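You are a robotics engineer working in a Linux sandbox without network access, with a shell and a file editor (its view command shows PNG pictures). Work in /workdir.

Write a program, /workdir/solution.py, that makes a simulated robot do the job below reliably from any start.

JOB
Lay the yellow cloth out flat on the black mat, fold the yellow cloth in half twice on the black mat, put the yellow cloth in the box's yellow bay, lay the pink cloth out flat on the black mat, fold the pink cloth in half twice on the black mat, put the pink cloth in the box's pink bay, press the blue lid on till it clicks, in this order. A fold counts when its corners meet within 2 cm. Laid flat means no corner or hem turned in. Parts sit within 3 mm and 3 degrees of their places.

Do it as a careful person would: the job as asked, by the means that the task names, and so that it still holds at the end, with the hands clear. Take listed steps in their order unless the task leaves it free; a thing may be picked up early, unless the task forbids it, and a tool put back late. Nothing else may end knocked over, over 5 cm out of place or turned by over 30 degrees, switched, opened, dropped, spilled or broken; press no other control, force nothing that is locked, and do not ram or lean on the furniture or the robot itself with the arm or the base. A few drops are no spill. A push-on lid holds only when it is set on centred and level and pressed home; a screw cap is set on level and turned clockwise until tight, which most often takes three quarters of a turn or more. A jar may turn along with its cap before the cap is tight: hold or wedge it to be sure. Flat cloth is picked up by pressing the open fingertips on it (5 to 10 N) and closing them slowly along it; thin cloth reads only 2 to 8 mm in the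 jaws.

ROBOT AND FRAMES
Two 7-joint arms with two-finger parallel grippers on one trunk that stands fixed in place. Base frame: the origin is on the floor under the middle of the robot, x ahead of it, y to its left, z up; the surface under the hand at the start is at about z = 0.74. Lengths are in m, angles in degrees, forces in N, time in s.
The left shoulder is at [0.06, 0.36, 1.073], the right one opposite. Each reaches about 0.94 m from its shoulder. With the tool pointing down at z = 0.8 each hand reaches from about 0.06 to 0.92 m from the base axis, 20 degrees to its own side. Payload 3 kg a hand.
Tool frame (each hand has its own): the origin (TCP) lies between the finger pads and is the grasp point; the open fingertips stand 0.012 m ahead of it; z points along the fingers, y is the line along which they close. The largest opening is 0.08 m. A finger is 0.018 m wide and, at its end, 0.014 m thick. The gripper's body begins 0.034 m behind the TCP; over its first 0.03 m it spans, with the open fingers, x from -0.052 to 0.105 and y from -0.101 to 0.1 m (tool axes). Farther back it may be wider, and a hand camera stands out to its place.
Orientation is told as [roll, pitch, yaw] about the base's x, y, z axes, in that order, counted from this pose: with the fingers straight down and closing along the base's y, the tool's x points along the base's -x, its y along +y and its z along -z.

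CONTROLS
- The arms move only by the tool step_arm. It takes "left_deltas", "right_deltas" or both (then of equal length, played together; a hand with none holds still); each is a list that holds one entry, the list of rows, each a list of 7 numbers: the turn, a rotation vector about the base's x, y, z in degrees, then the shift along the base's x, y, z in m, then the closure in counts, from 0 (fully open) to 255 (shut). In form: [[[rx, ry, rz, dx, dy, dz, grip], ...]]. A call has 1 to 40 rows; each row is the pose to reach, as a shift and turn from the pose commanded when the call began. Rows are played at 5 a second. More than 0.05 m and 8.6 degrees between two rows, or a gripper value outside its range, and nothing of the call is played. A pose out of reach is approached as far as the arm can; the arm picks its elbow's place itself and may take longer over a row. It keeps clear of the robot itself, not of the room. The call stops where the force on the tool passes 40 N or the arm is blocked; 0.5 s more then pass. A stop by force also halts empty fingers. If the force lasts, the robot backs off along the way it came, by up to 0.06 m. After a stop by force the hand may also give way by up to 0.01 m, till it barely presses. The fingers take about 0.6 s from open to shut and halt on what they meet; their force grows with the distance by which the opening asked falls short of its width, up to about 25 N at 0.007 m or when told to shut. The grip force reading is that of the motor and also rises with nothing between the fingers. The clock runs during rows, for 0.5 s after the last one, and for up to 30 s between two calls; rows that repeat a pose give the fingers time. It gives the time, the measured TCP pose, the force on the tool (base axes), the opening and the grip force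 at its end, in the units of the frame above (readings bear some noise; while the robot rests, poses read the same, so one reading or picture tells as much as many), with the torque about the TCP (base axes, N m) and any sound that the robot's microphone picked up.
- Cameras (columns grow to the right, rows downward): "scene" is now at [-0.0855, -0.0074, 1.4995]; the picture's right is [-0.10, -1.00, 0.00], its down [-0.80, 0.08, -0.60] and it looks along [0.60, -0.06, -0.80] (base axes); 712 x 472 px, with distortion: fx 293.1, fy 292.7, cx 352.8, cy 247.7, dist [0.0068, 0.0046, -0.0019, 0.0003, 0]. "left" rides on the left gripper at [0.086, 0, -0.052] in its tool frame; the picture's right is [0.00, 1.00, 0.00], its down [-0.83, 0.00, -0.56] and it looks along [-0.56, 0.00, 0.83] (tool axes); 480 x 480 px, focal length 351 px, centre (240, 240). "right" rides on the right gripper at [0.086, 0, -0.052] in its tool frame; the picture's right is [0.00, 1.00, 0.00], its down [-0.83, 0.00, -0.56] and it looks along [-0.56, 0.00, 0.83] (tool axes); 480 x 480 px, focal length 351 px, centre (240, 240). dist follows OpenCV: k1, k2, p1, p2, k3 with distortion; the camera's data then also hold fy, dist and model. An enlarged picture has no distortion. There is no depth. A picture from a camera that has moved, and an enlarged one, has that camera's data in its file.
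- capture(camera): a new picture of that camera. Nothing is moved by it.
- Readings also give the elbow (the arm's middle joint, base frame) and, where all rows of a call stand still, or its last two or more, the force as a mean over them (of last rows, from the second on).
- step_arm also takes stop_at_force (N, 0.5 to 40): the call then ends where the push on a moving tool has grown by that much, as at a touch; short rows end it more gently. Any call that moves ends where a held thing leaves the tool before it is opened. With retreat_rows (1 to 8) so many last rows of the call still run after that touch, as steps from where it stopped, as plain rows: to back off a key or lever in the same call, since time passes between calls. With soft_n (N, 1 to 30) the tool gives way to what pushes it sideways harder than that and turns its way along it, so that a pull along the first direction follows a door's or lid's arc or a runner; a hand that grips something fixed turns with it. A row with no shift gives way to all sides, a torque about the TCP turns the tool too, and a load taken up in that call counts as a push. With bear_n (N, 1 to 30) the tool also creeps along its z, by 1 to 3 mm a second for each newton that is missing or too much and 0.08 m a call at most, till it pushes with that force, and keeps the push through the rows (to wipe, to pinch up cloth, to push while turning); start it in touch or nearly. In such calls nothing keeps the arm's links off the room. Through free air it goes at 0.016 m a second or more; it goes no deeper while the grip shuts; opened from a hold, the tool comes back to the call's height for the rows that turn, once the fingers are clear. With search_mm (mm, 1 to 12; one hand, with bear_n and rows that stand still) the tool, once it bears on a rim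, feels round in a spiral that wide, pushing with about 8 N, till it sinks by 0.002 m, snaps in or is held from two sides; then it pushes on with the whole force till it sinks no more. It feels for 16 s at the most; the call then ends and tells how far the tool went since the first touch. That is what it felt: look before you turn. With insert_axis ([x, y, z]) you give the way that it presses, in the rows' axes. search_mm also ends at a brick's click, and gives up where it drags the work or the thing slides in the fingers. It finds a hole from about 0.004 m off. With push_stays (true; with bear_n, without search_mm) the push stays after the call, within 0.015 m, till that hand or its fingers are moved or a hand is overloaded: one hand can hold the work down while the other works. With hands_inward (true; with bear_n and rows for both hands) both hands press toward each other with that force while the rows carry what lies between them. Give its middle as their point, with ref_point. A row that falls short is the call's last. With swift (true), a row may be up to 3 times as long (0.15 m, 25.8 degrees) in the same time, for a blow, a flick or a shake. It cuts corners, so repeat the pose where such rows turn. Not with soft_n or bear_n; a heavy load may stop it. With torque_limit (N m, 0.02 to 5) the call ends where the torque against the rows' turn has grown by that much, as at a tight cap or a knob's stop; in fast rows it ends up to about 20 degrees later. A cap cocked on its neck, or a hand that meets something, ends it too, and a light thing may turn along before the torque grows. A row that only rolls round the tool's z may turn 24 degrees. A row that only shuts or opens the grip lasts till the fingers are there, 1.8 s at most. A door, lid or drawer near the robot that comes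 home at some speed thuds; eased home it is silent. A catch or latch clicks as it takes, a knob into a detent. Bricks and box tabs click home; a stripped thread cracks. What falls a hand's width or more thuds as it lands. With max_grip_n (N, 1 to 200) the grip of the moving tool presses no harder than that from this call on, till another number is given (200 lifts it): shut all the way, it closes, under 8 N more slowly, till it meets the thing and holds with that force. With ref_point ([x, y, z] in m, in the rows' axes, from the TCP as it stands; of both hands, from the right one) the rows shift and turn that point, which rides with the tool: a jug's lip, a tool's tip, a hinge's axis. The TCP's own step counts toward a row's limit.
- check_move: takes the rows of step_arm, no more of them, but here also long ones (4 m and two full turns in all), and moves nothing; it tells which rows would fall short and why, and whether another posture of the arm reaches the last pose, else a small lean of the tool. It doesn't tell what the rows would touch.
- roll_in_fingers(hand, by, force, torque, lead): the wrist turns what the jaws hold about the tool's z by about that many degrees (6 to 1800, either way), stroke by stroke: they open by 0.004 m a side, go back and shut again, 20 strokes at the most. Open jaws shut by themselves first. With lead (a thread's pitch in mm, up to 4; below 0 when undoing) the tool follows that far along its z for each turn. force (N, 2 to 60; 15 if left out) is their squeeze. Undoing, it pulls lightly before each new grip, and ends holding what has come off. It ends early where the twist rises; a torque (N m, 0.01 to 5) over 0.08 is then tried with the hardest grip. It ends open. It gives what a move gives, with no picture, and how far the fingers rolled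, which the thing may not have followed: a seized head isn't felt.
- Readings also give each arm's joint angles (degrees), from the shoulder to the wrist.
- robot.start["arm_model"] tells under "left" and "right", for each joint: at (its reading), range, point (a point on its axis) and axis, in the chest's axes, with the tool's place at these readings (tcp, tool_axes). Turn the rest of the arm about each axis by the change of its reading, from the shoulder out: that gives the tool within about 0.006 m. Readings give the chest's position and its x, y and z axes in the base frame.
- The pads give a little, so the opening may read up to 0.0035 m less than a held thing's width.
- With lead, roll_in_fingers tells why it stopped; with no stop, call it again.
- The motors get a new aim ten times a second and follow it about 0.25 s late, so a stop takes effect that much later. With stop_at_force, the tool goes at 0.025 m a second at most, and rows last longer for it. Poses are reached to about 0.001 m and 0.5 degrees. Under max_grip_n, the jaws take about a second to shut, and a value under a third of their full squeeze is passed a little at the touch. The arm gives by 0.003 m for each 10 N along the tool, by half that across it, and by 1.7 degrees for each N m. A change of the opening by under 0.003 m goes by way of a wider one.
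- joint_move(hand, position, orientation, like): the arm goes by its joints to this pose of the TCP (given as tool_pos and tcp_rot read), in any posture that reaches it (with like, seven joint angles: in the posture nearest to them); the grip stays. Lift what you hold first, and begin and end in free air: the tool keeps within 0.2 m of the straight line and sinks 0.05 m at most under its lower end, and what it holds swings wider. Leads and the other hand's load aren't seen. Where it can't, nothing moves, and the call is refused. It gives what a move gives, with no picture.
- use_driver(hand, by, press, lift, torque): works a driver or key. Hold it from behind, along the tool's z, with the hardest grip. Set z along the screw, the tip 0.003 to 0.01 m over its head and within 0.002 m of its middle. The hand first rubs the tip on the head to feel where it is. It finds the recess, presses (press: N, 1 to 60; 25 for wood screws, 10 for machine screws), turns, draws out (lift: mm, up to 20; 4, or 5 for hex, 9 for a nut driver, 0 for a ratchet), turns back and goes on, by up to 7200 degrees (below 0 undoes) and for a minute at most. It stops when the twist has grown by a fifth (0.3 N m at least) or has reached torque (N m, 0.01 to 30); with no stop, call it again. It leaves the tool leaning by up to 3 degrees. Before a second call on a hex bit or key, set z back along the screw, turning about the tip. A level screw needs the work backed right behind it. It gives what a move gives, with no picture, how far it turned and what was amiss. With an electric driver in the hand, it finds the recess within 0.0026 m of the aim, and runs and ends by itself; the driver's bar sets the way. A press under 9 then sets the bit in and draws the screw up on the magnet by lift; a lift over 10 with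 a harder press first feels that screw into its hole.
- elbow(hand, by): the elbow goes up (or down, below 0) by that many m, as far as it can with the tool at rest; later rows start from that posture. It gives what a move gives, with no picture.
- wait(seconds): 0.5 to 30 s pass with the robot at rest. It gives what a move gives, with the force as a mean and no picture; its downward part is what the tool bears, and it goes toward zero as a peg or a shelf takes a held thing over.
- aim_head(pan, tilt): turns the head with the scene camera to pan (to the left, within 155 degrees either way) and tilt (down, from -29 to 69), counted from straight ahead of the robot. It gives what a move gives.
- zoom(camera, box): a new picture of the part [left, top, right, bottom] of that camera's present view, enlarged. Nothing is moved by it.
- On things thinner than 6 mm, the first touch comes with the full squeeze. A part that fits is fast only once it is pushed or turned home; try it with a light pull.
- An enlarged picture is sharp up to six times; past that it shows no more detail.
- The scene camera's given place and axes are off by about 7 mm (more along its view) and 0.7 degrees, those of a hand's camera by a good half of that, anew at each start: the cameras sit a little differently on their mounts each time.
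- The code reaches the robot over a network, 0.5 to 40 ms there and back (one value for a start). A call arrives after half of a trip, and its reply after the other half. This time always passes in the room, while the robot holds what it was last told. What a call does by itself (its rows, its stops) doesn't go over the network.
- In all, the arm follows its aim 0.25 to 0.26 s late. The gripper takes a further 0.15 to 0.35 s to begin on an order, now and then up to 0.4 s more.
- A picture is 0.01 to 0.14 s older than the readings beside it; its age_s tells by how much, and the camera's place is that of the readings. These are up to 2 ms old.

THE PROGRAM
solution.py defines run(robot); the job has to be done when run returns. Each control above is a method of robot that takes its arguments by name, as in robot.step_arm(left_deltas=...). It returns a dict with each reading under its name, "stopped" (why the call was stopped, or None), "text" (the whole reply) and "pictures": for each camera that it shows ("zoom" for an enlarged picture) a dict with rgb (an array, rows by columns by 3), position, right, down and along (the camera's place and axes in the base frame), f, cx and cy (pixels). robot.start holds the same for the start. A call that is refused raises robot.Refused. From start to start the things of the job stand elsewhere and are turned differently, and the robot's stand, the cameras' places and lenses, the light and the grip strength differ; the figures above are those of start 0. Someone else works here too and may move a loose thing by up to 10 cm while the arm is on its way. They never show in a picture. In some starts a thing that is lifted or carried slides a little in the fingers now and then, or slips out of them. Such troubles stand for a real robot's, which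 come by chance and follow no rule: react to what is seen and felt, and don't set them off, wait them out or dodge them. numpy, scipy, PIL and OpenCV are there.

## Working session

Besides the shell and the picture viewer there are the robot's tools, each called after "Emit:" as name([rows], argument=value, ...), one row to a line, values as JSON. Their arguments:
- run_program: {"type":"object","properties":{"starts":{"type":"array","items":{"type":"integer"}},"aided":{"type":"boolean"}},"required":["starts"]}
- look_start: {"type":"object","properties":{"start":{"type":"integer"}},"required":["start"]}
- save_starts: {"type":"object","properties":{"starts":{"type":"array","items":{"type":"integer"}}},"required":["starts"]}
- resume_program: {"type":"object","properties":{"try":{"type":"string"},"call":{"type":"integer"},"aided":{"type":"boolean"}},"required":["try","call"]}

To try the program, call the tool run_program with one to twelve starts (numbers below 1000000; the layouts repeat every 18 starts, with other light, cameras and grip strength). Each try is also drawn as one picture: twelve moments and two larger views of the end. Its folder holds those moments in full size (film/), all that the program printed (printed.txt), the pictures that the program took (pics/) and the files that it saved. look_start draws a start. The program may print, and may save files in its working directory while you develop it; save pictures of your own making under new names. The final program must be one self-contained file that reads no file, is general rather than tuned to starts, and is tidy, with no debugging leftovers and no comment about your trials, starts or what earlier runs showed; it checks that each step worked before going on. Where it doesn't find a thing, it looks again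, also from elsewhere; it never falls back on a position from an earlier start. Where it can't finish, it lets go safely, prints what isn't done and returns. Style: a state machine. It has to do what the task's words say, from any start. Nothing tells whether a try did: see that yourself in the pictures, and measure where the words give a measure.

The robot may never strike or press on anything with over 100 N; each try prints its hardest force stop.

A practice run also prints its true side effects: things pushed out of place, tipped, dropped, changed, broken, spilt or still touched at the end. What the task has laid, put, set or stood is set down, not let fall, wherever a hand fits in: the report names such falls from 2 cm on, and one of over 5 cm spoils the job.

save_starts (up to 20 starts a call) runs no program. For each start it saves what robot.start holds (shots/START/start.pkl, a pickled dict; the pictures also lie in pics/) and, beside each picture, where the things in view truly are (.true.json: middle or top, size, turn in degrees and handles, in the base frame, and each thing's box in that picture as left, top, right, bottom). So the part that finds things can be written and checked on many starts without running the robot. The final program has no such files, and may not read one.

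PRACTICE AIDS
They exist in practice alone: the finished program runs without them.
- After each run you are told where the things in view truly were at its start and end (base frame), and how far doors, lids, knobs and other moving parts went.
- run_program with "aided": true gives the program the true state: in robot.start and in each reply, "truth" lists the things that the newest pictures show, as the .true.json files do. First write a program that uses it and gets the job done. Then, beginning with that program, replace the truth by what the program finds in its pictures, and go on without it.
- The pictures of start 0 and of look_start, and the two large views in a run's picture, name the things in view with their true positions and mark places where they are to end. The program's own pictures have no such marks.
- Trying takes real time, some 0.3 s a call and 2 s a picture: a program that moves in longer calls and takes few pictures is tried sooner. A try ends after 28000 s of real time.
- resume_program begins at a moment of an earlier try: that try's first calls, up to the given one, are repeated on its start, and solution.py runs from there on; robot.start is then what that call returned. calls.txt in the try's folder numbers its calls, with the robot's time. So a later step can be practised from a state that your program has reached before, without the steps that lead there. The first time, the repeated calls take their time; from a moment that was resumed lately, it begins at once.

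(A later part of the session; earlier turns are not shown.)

View /workdir/dev/m.png

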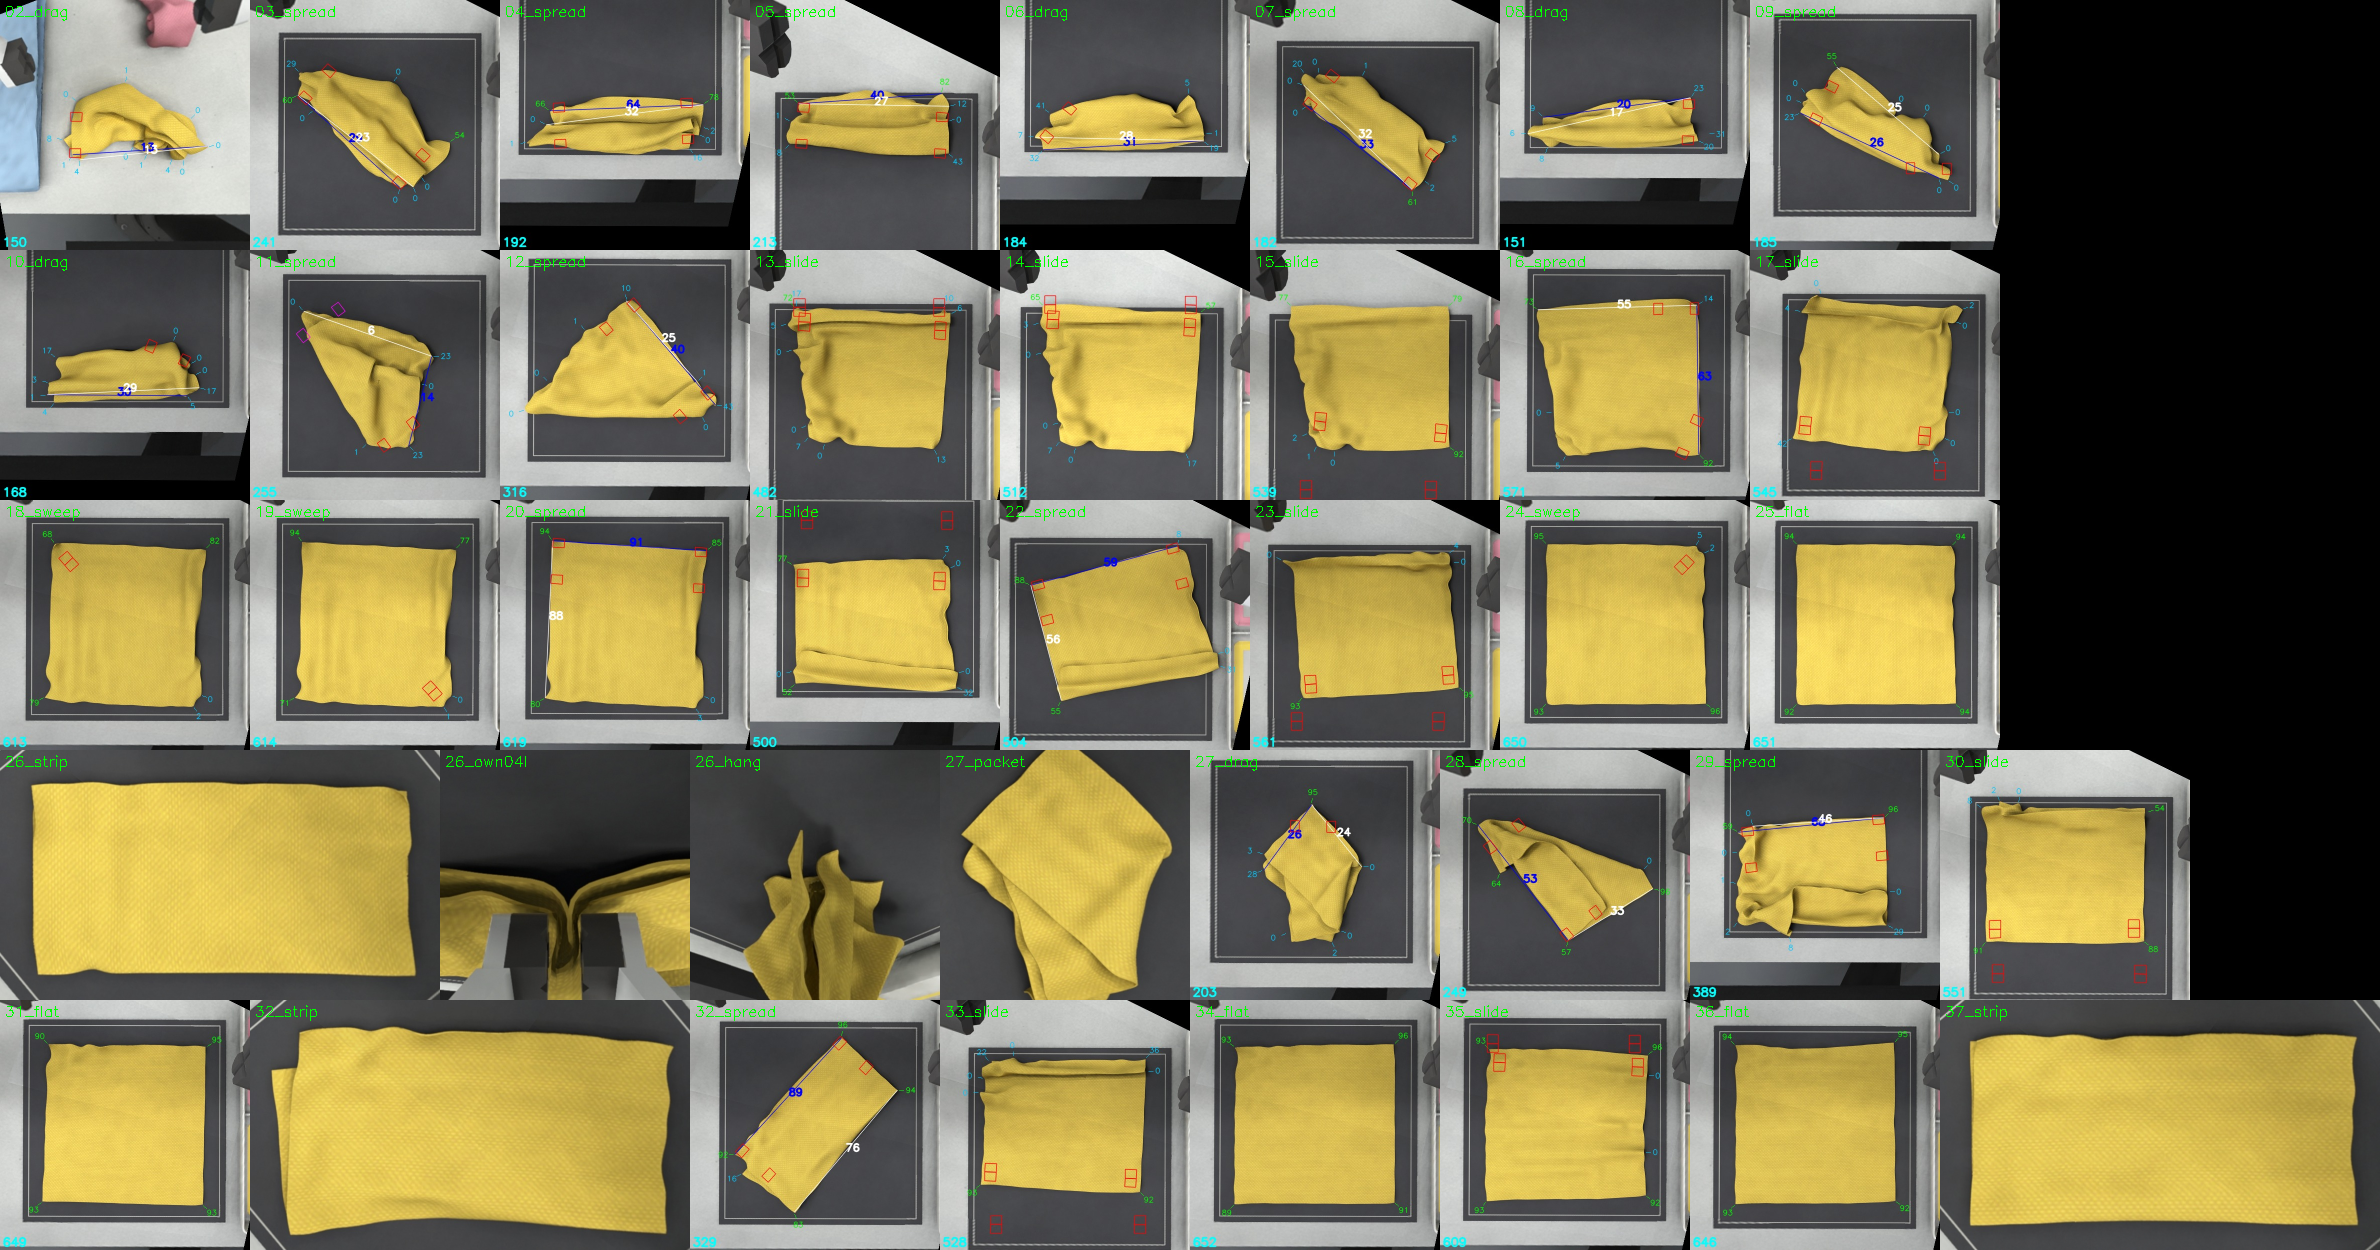

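```bash
cd /workdir/dev; ls; wc -l p*.py; cat mk.sh; cat p0_dev.py; cat p1_core.py
```

```text
e30.py
e31.py
e32.py
e33.py
e34.py
e35.py
e36.py
e37.py
e38.py
e39.py
e40.py
e41.py
e42.py
last.sh
lib.py
load.py
log.sh
m.png
mk.sh
mont.py
old
p0_dev.py
p1_core.py
p2_cloth.py
p3_box.py
p4_plan.py
p5_hands.py
p6_judge.py
p8_run.py
p9_draw.py
show.sh
t1.py
t2.py
t3.py
t4.py
t5.py
t6.py
variant.txt
xg.py
xh.py
xt.py
   67 p0_dev.py
  476 p1_core.py
  321 p2_cloth.py
  121 p3_box.py
  268 p4_plan.py
  483 p5_hands.py
   89 p6_judge.py
  199 p8_run.py
   22 p9_draw.py
 2046 total
#!/bin/bash
cd /workdir/dev
cat $(ls p[1-7]_*.py) p0_dev.py p9_draw.py > lib.py
if [ -n "$1" ]; then cat lib.py "$@" > ../solution.py; else cat lib.py p8_run.py > ../solution.py; fi
echo '
_run = run
def run(robot):
    try: _run(robot)
    except (Mishap, SystemExit) as e: print("MISHAP", e)
    finally: print("\n" * 3 + " " * 2500 + ".")' >> ../solution.py
python3 -m py_compile ../solution.py


import pickle, time
_T0 = time.time()
CAP = [1300]; _H = []; _N = [0]; _O = [0]
def _write(name, im):
    cv2.imwrite(name + ".jpg", im[..., ::-1], [cv2.IMWRITE_JPEG_QUALITY, 92])
def trace(kind, *a):
    if kind == "step":
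        arms, opt = a; l = arms.reply
        print("   . t=%.1f r%.0f" % (l["time_s"], time.time() - _T0), *["%s %s %s F%s w%.4f g%.0f" % (h[0].upper(), np.round(l[h + "_tool_pos"], 3).tolist(), np.round(l[h + "_tcp_rot"]).astype(int).tolist(), np.round(l[h + "_contact_force"]).astype(int).tolist(), l[h + "_grip_width"], l[h + "_grip_force"]) for h in ("left", "right")], opt or "", ("STOP:" + l["stopped"][:150]) if l["stopped"] else "", *[s[:200] for s in l["text"].split("\n") if s and not s.startswith(("time_s", "left_", "right_", "chest", "head", "left joints", "right joints", "stopped in", "force stops", "stops so"))], flush=True)
    elif kind == "STATE":
        print(kind, *a, flush=True)
        if a[-1] > CAP[0]: raise SystemExit("sim time cap")
    elif kind == "calib":
        x, r, n = a
        print("calib mat", np.round(x[:4], 4), "rms %.2f" % np.sqrt(np.mean(np.minimum(r[:-18] ** 2, 4))), n, np.round(x[4:] * 1000, 1).tolist())
    elif kind == "state":
        w = a[0]; t = w.table
        print("RESTORE", repr(dict(error={k: v.round(5).tolist() for k, v in w.eyes.error.items()}, mat=[*t.mat.centre.round(4).tolist(), round(t.mat.yaw, 2)], box=[*t.box.centre.round(4).tolist(), round(t.box.yaw, 2)])))
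    elif kind == "look":
        s = a[0]; r = s.rectangle
        print("   area %.4f %s yaw %.0f fill %.3f at %s" % (s.area, r.size.round(4), r.yaw, s.area / r.size.prod(), r.centre.round(3)))
    elif kind == "shape":
        name, s = a
        if name in ("strip", "notch"):
            r = Rectangle.around(s.edge, -40)
            u, v = np.meshgrid(np.arange(-0.15, 0.15, 0.0003), np.arange(0.085, -0.085, -0.0003))
            _write("%02d_%s" % (_N[0], name), s.views[0].sample(r.at(np.stack([u, v], -1)), MAT_Z + 0.003))
        else:
            _write("%02d_%s" % (_N[0], name), s.views[0 if name == "packet" else 1].from_above(Grid(s.centre, 0.1, 0.0003), MAT_Z + 0.006))
    elif kind == "hem":
        im = a[0].copy(); k = np.arange(0, len(im), 6)
        im[k, a[1][k]] = (0, 255, 0); im[k, a[2][k]] = (0, 0, 255)
        im = cv2.resize(im.transpose(1, 0, 2), None, fx=2.5, fy=1, interpolation=cv2.INTER_NEAREST)
        cv2.putText(im, "%.3f" % a[3], (5, 200), 0, 0.6, (255, 255, 255), 1); _O[0] += 1; _H.append(im)
        if "DEVDIR" not in globals(): _write("%02d_hem%02d" % (_N[0], _O[0]), im)
    elif kind == "corner":
        w, mid, c = a; out = unit(c - mid)
        h = "left" if mid[1] > w.table.mat.centre[1] - 0.1 else "right"
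        v = w.pictures_from({h: vantage(h, np.array([*(c + out * 0.10), 0.97]), [*c, 0.748])})[0]
        z = w.eyes.zoom_on(v, with_height(Rectangle(c, 0, (0.09, 0.09)).corners(), 0.748))
        g = Grid(c - out * 0.012, 0.04, 0.00016); im = z.from_above(g, 0.748).copy()
        cv2.line(im, (10, 485), (10 + 125, 485), (0, 255, 0), 3)
        _write("%02d_corner" % _N[0], im)
    elif kind == "inbay":
        w, v, bay = a; z = w.eyes.zoom_on(v, with_height(bay.corners(0.012), FLOOR_Z)); trace("save", "inbay", dict(whole=v, fine=z, bay=bay))
        im = z.from_above(Grid(bay.centre, 0.1, 0.0003), FLOOR_Z + 0.006).copy(); cv2.line(im, (10, 650), (77, 650), (0, 255, 0), 3); _write("%02d_bay" % _N[0], im)
    elif kind == "save":
        _N[0] += 1
        name = "%02d_%s" % (_N[0], a[0])
        def plain(o):
            if isinstance(o, View):
                d = dict(o.__dict__); d["rgb"] = cv2.imencode(".png", o.rgb)[1]; return ("View", d)
            if isinstance(o, Rectangle): return ("Rect", dict(o.__dict__))
            if isinstance(o, (list, tuple)): return [plain(i) for i in o]
            if isinstance(o, dict): return {k: plain(v) for k, v in o.items()}
            return o
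        pickle.dump(plain(a[1]), open(name + ".pkl", "wb")); print("saved", name, "real %.0f" % (time.time() - _T0))
    elif kind == "own":
        _O[0] += 1; cv2.imwrite("%02d_own%02d%s.jpg" % (_N[0], _O[0], a[1][0]), a[0].eyes.zoom(a[1], [130, 200, 350, 420]).rgb[..., ::-1])
    elif kind == "hang":
        if a[0].arms.aim["left"][1] - a[0].arms.aim["right"][1] < 0.14: _write("%02d_hang" % _N[0], a[0].eyes.zoom("left", [90, 30, 390, 330]).rgb)
    elif kind == "img":
        print("  ", a[0], _N[0]); _write("%02d_%s" % (_N[0], a[0]), a[1])
    else:
        print(kind, *[np.round(i, 4).tolist() if isinstance(i, (np.ndarray, float)) else i for i in a], flush=True)
"""Flatten, fold and box two cloths with a two-armed robot, then press the lid on."""
import collections
import copy
import functools
import itertools
import math

import cv2
import numpy as np
from scipy import ndimage, optimize
from scipy.spatial.transform import Rotation

HANDS = ("left", "right")
SIDE = {"left": 1.0, "right": -1.0}
SHOULDER = {"left": np.array([0.06, 0.36, 1.073]), "right": np.array([0.06, -0.36, 1.073])}
TOOL_DOWN = np.diag([-1.0, 1.0, -1.0])
CAMERA_PLACE = np.array([0.086, 0.0, -0.052])
CAMERA_LEAN = math.atan2(0.56, 0.83)
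TIP = 0.012
OPEN = 0.08
TABLE_Z = 0.74
MAT_Z = 0.742
MAT_SIZE = 0.33
CLOTH_SIZE = 0.258
BOX_SIZE = (0.35, 0.176)
RIM_Z = 0.78
FLOOR_Z = 0.744


# ---------------------------------------------------------------- geometry

def unit(v):
    v = np.asarray(v, float)
    return v / max(np.linalg.norm(v), 1e-12)


def dist(a, b):
    return float(np.linalg.norm(np.asarray(a, float) - np.asarray(b, float)))


def perp(v):
    return np.array([-v[1], v[0]])


def cross(a, b):
    return a[..., 0] * b[..., 1] - a[..., 1] * b[..., 0]


def heading(v):
    return math.degrees(math.atan2(v[1], v[0]))


def direction(degrees):
    return np.array([math.cos(math.radians(degrees)), math.sin(math.radians(degrees))])


def wrap(angle, period=360.0, about=0.0):
    """The angle, shifted by whole periods to lie nearest to `about`."""
    return (angle - about + period / 2) % period - period / 2 + about


def pose(xy, z, yaw=0.0, pitch=0.0, roll=0.0):
    """A tool pose as x, y, z, roll, pitch, yaw."""
    return np.array([xy[0], xy[1], z, roll, pitch, yaw], float)


def tool_axes(p):
    return Rotation.from_euler("xyz", p[3:], degrees=True).as_matrix() @ TOOL_DOWN


def aimed(eye, target, yaw=0.0):
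    """The tool pose that puts the hand camera at `eye`, looking at `target`."""
    d = Rotation.from_euler("z", -yaw, degrees=True).apply(unit(np.subtract(target, eye)))
    roll = math.asin(np.clip(d[1] / math.cos(CAMERA_LEAN), -1, 1))
    pitch = math.atan2(math.tan(CAMERA_LEAN), math.cos(roll)) - math.atan2(d[0], -d[2])
    p = pose(eye, eye[2], yaw, math.degrees(pitch), math.degrees(roll))
    p[:3] -= tool_axes(p) @ CAMERA_PLACE
    return p


def stretch_of_arm(hand, p):
    """Distance from the shoulder to the wrist at a tool pose; the arm is straight at 0.719 m."""
    z = tool_axes(p)[:, 2]
    flange = p[:3] - 0.207 * z
    back = SHOULDER[hand] - flange
    return dist(flange + 0.088 * unit(back - z * (back @ z)), SHOULDER[hand])


# ---------------------------------------------------------------- arms

class Mishap(Exception):
    """A step did not go as planned."""


class Arms:
    """Both arms, driven through absolute tool poses."""

    def __init__(self, robot):
        self.robot = robot
        self.reply = robot.start
        self.aim = {h: np.zeros(6) for h in HANDS}
        self.gap = {}
        self.heard = ""
        for h in HANDS:
            self.aim[h] = self.measured(h)
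            self.gap[h] = OPEN if self.width(h) > 0.07 else 0.0

    def measured(self, hand):
        p = np.array([*self.reply[hand + "_tool_pos"], *self.reply[hand + "_tcp_rot"]], float)
        p[5] = wrap(p[5], about=self.aim[hand][5])
        return p

    def force(self, hand):
        return np.array(self.reply[hand + "_contact_force"], float)

    def width(self, hand):
        return self.reply[hand + "_grip_width"]

    def _deltas(self, hand, poses, gaps):
        start = self.aim[hand]
        undo = tool_axes(start).T
        rows = []
        for p, gap in zip(poses, gaps):
            turn = Rotation.from_matrix(tool_axes(p) @ undo).as_rotvec(degrees=True)
            closure = int(round(255 * (1 - np.clip(gap / OPEN, 0, 1))))
            rows.append([*map(float, turn), *map(float, p[:3] - start[:3]), closure])
        return [rows]

    def play(self, rows, gaps=None, **options):
        """Play equally long lists of poses; False if the robot stopped short."""
        count = len(next(iter(rows.values())))
        gaps = {h: (gaps or {}).get(h, [self.gap[h]] * count) for h in rows}
        first = 0
        while first < count:
            last = first + 1
            while (last < min(count, first + 40)
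                   and all(abs(rows[h][last][5] - self.aim[h][5]) < 160 for h in rows)):
                last += 1
            deltas = {h + "_deltas": self._deltas(h, rows[h][first:last], gaps[h][first:last]) for h in rows}
            self.reply = self.robot.step_arm(**deltas, **options)
            stopped = bool(self.reply["stopped"])
            self.heard += str(self.reply.get("heard") or "")
            trace("step", self, options)  # DEV
            for h in rows:
                self.aim[h] = np.array(rows[h][last - 1], float)
                self.gap[h] = gaps[h][last - 1]
                found = self.measured(h)
                astray = dist(found[:3], self.aim[h][:3]) > 0.012 or np.abs(found - self.aim[h])[3:].max() > 4
                if stopped or astray or "bear_n" in options or "out of reach" in self.reply["text"]:
                    stopped |= astray and "out of reach" in self.reply["text"]
                    self.aim[h] = found
            if stopped:
                return False
            first = last
        return True

    def rows_through(self, ways, step, turn):
        """Rows that lead the hands, in step with each other, through their way points."""
        rows = {h: [] for h in ways}
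        at = {h: self.aim[h] for h in ways}
        for goals in zip(*ways.values()):
            goals = dict(zip(ways, goals))
            count = max(max(dist(goals[h][:3], at[h][:3]) / step, dist(goals[h][3:], at[h][3:]) / turn)
                        for h in ways)
            count = max(1, math.ceil(count))
            for h in ways:
                rows[h] += [at[h] + (goals[h] - at[h]) * (i + 1) / count for i in range(count)]
            at = goals
        return rows

    def move(self, ways, step=0.045, turn=8.0, rest=0, **options):
        ways = {h: np.atleast_2d(w) for h, w in ways.items()}
        rows = self.rows_through(ways, step, turn)
        return self.play({h: r + [r[-1]] * rest for h, r in rows.items()}, **options)

    def go(self, ways, **options):
        """A move that has to reach its end."""
        if not self.move(ways, **options):
            raise Mishap(self.reply["stopped"] or "a pose was out of reach")

    def travel(self, ways, rest=0):
        """A quick move through free air."""
        self.go(ways, step=0.085, turn=16.0, rest=rest, swift=True)

    def shifted(self, hand, dx=0.0, dy=0.0, dz=0.0):
        return self.aim[hand] + [dx, dy, dz, 0, 0, 0]

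    def set_gap(self, gaps, **options):
        return self.play({h: [self.aim[h]] for h in gaps}, {h: [g] for h, g in gaps.items()}, **options)


# ---------------------------------------------------------------- cameras

class View:
    """A picture together with its camera, corrected by the mount's calibrated error."""

    def __init__(self, camera, picture, error):
        self.camera = camera
        self.rgb = np.ascontiguousarray(picture["rgb"], np.uint8)
        self.focal = np.array([picture["f"], picture.get("fy", picture["f"])], float)
        self.centre = np.array([picture["cx"], picture["cy"]], float) - 0.5
        self.lens = np.array(picture.get("dist", np.zeros(5)), float)
        self.given_eye = np.array(picture["position"], float)
        self.given_axes = np.column_stack([picture["right"], picture["down"], picture["along"]])
        self.correct(error)

    def correct(self, error):
        self.eye = self.given_eye + self.given_axes @ error[:3]
        self.axes = self.given_axes @ Rotation.from_rotvec(error[3:]).as_matrix()

    def pixels(self, points):
        local = (np.asarray(points, float) - self.eye) @ self.axes
        depth = np.maximum(local[..., 2], 1e-6)
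        x, y = local[..., 0] / depth, local[..., 1] / depth
        if self.lens.any():
            k1, k2, p1, p2, k3 = self.lens
            r2 = np.minimum(x * x + y * y, 4.0)
            k = 1 + r2 * (k1 + r2 * (k2 + r2 * k3))
            x, y = (x * k + 2 * p1 * x * y + p2 * (r2 + 2 * x * x),
                    y * k + p1 * (r2 + 2 * y * y) + 2 * p2 * x * y)
        return np.stack([x, y], -1) * self.focal + self.centre

    def on_plane(self, pixels, z):
        """Where the rays through these pixels meet the level plane at height z."""
        flat = (np.asarray(pixels, float).reshape(-1, 2) - self.centre) / self.focal
        if self.lens.any():
            flat = cv2.undistortPoints(flat[:, None], np.eye(3), self.lens)[:, 0]
        rays = np.column_stack([flat, np.ones(len(flat))]) @ self.axes.T
        return self.eye[:2] + rays[:, :2] * ((z - self.eye[2]) / rays[:, 2:])

    def sample(self, xy, z):
        """The colours seen at an array of points on the level plane at height z."""
        points = np.concatenate([xy, np.broadcast_to(z, xy.shape[:-1])[..., None]], -1)
        where = self.pixels(points).astype(np.float32)
        return cv2.remap(self.rgb, where[..., 0], where[..., 1], cv2.INTER_LINEAR)

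    def from_above(self, grid, z, image=None):
        """The picture (or an image of its size) redrawn on a map of the level plane at height z."""
        image = self.rgb if image is None else image
        if self.lens.any():
            where = self.pixels(with_height(grid.points, z)).astype(np.float32)
            return cv2.remap(image, where[..., 0], where[..., 1], cv2.INTER_LINEAR)
        to_world = np.column_stack([[0, -grid.cell, 0], [-grid.cell, 0, 0], [*grid.origin, z] - self.eye])
        lens = np.array([[self.focal[0], 0, self.centre[0]], [0, self.focal[1], self.centre[1]], [0, 0, 1]])
        return cv2.warpPerspective(image, lens @ self.axes.T @ to_world, (grid.size, grid.size),
                                   flags=cv2.INTER_LINEAR | cv2.WARP_INVERSE_MAP)

    def raised(self, xy, z_from, z_to):
        """Points seen on one level plane, moved along their rays to another."""
        return self.eye[:2] + (xy - self.eye[:2]) * (self.eye[2] - z_to) / (self.eye[2] - z_from)


class Grid:
    """A square map of the table: rows run toward the robot, columns to its right."""

    def __init__(self, centre, half, cell):
        self.cell = cell
        self.size = int(round(2 * half / cell))
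        self.origin = np.asarray(centre[:2], float) + (self.size - 1) * cell / 2

    def points(self):
        return self.xy(np.stack(np.meshgrid(np.arange(self.size), np.arange(self.size)), -1))

    def cells(self, mask):
        return self.xy(np.argwhere(mask)[:, ::-1])

    def xy(self, pixels):
        return self.origin - np.asarray(pixels, float)[..., ::-1] * self.cell

    def pixels(self, xy):
        return ((self.origin - np.asarray(xy, float)) / self.cell)[..., ::-1]

    def read(self, image, xy):
        at = np.clip(np.round(self.pixels(xy)).astype(int), 0, self.size - 1)
        return image[at[..., 1], at[..., 0]]

    def fill(self, polygon):
        image = np.zeros((self.size, self.size), np.uint8)
        cv2.fillPoly(image, [np.round(self.pixels(polygon) * 8).astype(np.int32)], 1, shift=3)
        return image > 0


class Eyes:
    """The three cameras and what is known of their mounting errors."""

    def __init__(self, robot):
        self.robot = robot
        self.error = {camera: np.zeros(6) for camera in ("scene", *HANDS)}

    def capture(self, camera):
        picture = self.robot.capture(camera=camera)["pictures"][camera]
        return View(camera, picture, self.error[camera])

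    def zoom(self, camera, box):
        picture = self.robot.zoom(camera=camera, box=[float(b) for b in box])["pictures"]["zoom"]
        return View(camera, picture, self.error[camera])

    def zoom_on(self, whole, points):
        """An enlarged picture of the part of the view `whole` that holds these points."""
        height, width = whole.rgb.shape[:2]
        pixels = whole.pixels(points)
        low, high = pixels.min(0), pixels.max(0)
        scale = float(np.clip(max((high - low) / [width, height]), 1 / 6, 1.0))
        size = np.array([width, height]) * scale
        corner = np.clip((low + high - size) / 2, 0, [width, height] - size)
        return self.zoom(whole.camera, [*corner, *(corner + size)])

    def sharpen(self, whole, mask, factor=3):
        """A hand camera's view at a finer scale, pieced together from enlargements of the masked part."""
        fine = copy.copy(whole)
        fine.rgb = cv2.resize(whole.rgb, None, fx=factor, fy=factor, interpolation=cv2.INTER_CUBIC)
        fine.focal, fine.centre = whole.focal * factor, (whole.centre + 0.5) * factor - 0.5
        size = len(mask) // factor
        wanted = cv2.dilate(mask.astype(np.uint8), disc(4)) > 0
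        starts = []
        for used in (np.flatnonzero(wanted.any(0)), np.flatnonzero(wanted.any(1))):
            low, span = used[0], used[-1] + 1 - used[0]
            count = math.ceil(span / size)
            row = low + (span - count * size) // 2 + size * np.arange(count)
            starts.append(np.clip(row, 0, len(mask) - size))
        for left, top in itertools.product(*starts):
            if mask[top:top + size, left:left + size].any():
                tile = self.zoom(whole.camera, [left, top, left + size, top + size])
                target = fine.rgb[top * factor:(top + size) * factor, left * factor:(left + size) * factor]
                piece = cv2.resize(tile.rgb, target.shape[1::-1]).astype(np.float32)
                target[:] = np.clip(piece * (target.mean((0, 1)) / piece.mean((0, 1))), 0, 255)
        return fine


class Rectangle:
    """A level rectangle: its middle, the heading of its first axis and its two side lengths."""

    def __init__(self, centre, yaw, size):
        self.centre = np.array(centre, float)
        self.yaw = float(yaw)
        self.size = np.array(size, float)

    @property
    def axes(self):
        return np.array([direction(self.yaw), direction(self.yaw + 90)])

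    def at(self, local):
        return self.centre + np.asarray(local, float) @ self.axes

    def local(self, xy):
        return (np.asarray(xy, float) - self.centre) @ self.axes.T

    def corners(self, grow=0.0):
        return self.at(np.array([[1, 1], [-1, 1], [-1, -1], [1, -1]]) * (self.size / 2 + grow))

    def outside(self, xy):
        """How far points lie outside (below 0: inside) the rectangle."""
        return (np.abs(self.local(xy)) - self.size / 2).max(-1)

    @staticmethod
    def around(points, yaw_near=0.0):
        """The smallest rectangle round the points, its first axis within 45 degrees of yaw_near."""
        angle = cv2.minAreaRect((np.asarray(points) * 1000).astype(np.float32))[2]
        box = Rectangle((0, 0), wrap(angle, 90, yaw_near), (0, 0))
        local = box.local(points)
        low, high = local.min(0), local.max(0)
        return Rectangle(box.at((low + high) / 2), box.yaw, high - low)


def with_height(xy, z):
    xy = np.asarray(xy, float)
    return np.concatenate([xy, np.full(xy.shape[:-1] + (1,), z)], -1)


def disc(radius):
    return cv2.getStructuringElement(cv2.MORPH_ELLIPSE, (2 * radius + 1, 2 * radius + 1))


def opened(mask, radius):
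    return cv2.morphologyEx(mask.astype(np.uint8), cv2.MORPH_OPEN, disc(radius)) > 0


def closed(mask, radius):
    return cv2.morphologyEx(mask.astype(np.uint8), cv2.MORPH_CLOSE, disc(radius)) > 0


def blobs(mask, least=1):
    """The connected parts of a mask with at least so many pixels, the largest first."""
    count, labels, stats, _ = cv2.connectedComponentsWithStats(mask.astype(np.uint8))
    order = sorted(range(1, count), key=lambda i: -stats[i, cv2.CC_STAT_AREA])
    return [labels == i for i in order if stats[i, cv2.CC_STAT_AREA] >= least]


def colour_mask(rgb, colour, fullness=1.0):
    hsv = cv2.cvtColor(cv2.GaussianBlur(rgb, (3, 3), 0), cv2.COLOR_RGB2HSV).astype(int)
    hue, saturation, value = hsv[..., 0] * 2, hsv[..., 1], hsv[..., 2]
    if colour == "yellow":
        return (hue > 32) & (hue < 72) & (saturation > 115 * fullness) & (value > 35)
    return ((hue > 310) | (hue < 12)) & (saturation > 62 * fullness) & (value > 45)


# ---------------------------------------------------------------- the mat and the calibration

def spot_mat(view):
    """The dark square on the table, or None."""
    grid = Grid((0.6, 0.0), 0.55, 0.003)
    rgb = view.from_above(grid, MAT_Z)
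    value = rgb.max(2).astype(float)
    side = int(MAT_SIZE / grid.cell)
    inner = ndimage.uniform_filter(value, int(side * 0.85))
    rough = np.sqrt(np.maximum(ndimage.uniform_filter(value ** 2, int(side * 0.85)) - inner ** 2, 0))
    ring = (ndimage.uniform_filter(value, side + 16) * (side + 16) ** 2
            - ndimage.uniform_filter(value, side) * side ** 2) / ((side + 16) ** 2 - side ** 2)
    score = (ring - inner - rough) / (ring + 20)
    row, column = np.unravel_index(np.argmax(score), score.shape)
    dark = opened(closed(value < (inner[row, column] + ring[row, column]) / 2, 1), 4)
    for blob in blobs(dark, side * side // 2):
        if blob[row, column]:
            mat = Rectangle.around(grid.points[blob])
            if np.abs(mat.size - MAT_SIZE).max() < 0.03:
                return Rectangle(mat.centre, mat.yaw, (MAT_SIZE, MAT_SIZE))
    return None


def border_line_pixels(view, line, reach):
    """Pixels on the light line printed along the mat's edge, with the side that each belongs to."""
    found, sides = [], []
    offsets = np.arange(-reach, reach, 0.00025)
    along = np.linspace(-0.9, 0.9, 25) * line.size[0] / 2
    dark = np.percentile(view.sample(Grid(line.centre, 0.14, 0.01).points, MAT_Z).min(2), 25)
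    for side in range(4):
        out = direction(line.yaw + 90 * side)
        points = (line.centre + out * (line.size[0] / 2 + offsets)[None, :, None]
                  + perp(out) * along[:, None, None])
        profiles = np.mean([view.sample(points + perp(out) * s, MAT_Z).astype(float).min(2)
                            for s in (-0.002, 0.0, 0.002)], 0)
        profiles = ndimage.gaussian_filter1d(profiles, 2.0, axis=1)
        flanks = np.maximum(profiles[:, :-32], profiles[:, 32:])
        ridge = (profiles[:, 16:-16] - flanks) * (flanks < 1.3 * dark + 10)
        for profile, strength, row in zip(profiles, ridge, points):
            k = int(np.argmax(strength)) + 16
            ground = max(profile[k - 16], profile[k + 16])
            if strength.max() > 0.25 * ground + 6:
                weight = np.maximum(profile[k - 12:k + 13] - (profile[k] + ground) / 2, 0)
                found.append(weight @ row[k - 12:k + 13] / weight.sum())
                sides.append(side)
    return view.pixels(with_height(np.reshape(found, (-1, 2)), MAT_Z)), np.array(sides, int)


def calibrate(eyes, views, mat):
    """Fit the cameras' mounting errors and the mat's place to its printed line in several views."""
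    cameras = list(eyes.error)
    spread = np.concatenate([[0.007] * 3 + [0.012] * 3 if c == "scene" else [0.004] * 3 + [0.007] * 3
                             for c in cameras])

    def unpack(x):
        for view in views:
            k = 4 + 6 * cameras.index(view.camera)
            view.correct(x[k:k + 6])
        return Rectangle(x[:2], math.degrees(x[2]), (x[3], x[3]))

    def misfit(x, seen):
        line = unpack(x)
        outward = np.array([direction(line.yaw + 90 * side) for side in range(4)])
        parts = [(((view.on_plane(pixels, MAT_Z) - line.centre) * outward[sides]).sum(1) - x[3] / 2) / 0.001
                 for view, (pixels, sides) in zip(views, seen) if len(sides)]
        return np.concatenate(parts + [x[4:] / spread])

    x = np.concatenate([mat.centre, [math.radians(mat.yaw), MAT_SIZE - 0.02], *eyes.error.values()])
    for reach in (0.055, 0.010):
        line = unpack(x)
        seen = [border_line_pixels(view, line, reach) for view in views]
        if sum(len(sides) for _, sides in seen) < 40 * len(views):
            return None
        x = optimize.least_squares(misfit, x, args=(seen,), loss="soft_l1", x_scale=0.001).x
    trace("calib", x, misfit(x, seen), [len(s) for _, s in seen])  # DEV
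    line = unpack(x)
    for i, camera in enumerate(cameras):
        eyes.error[camera] = x[4 + 6 * i:10 + 6 * i]
    return Rectangle(line.centre, line.yaw, (MAT_SIZE, MAT_SIZE))
```

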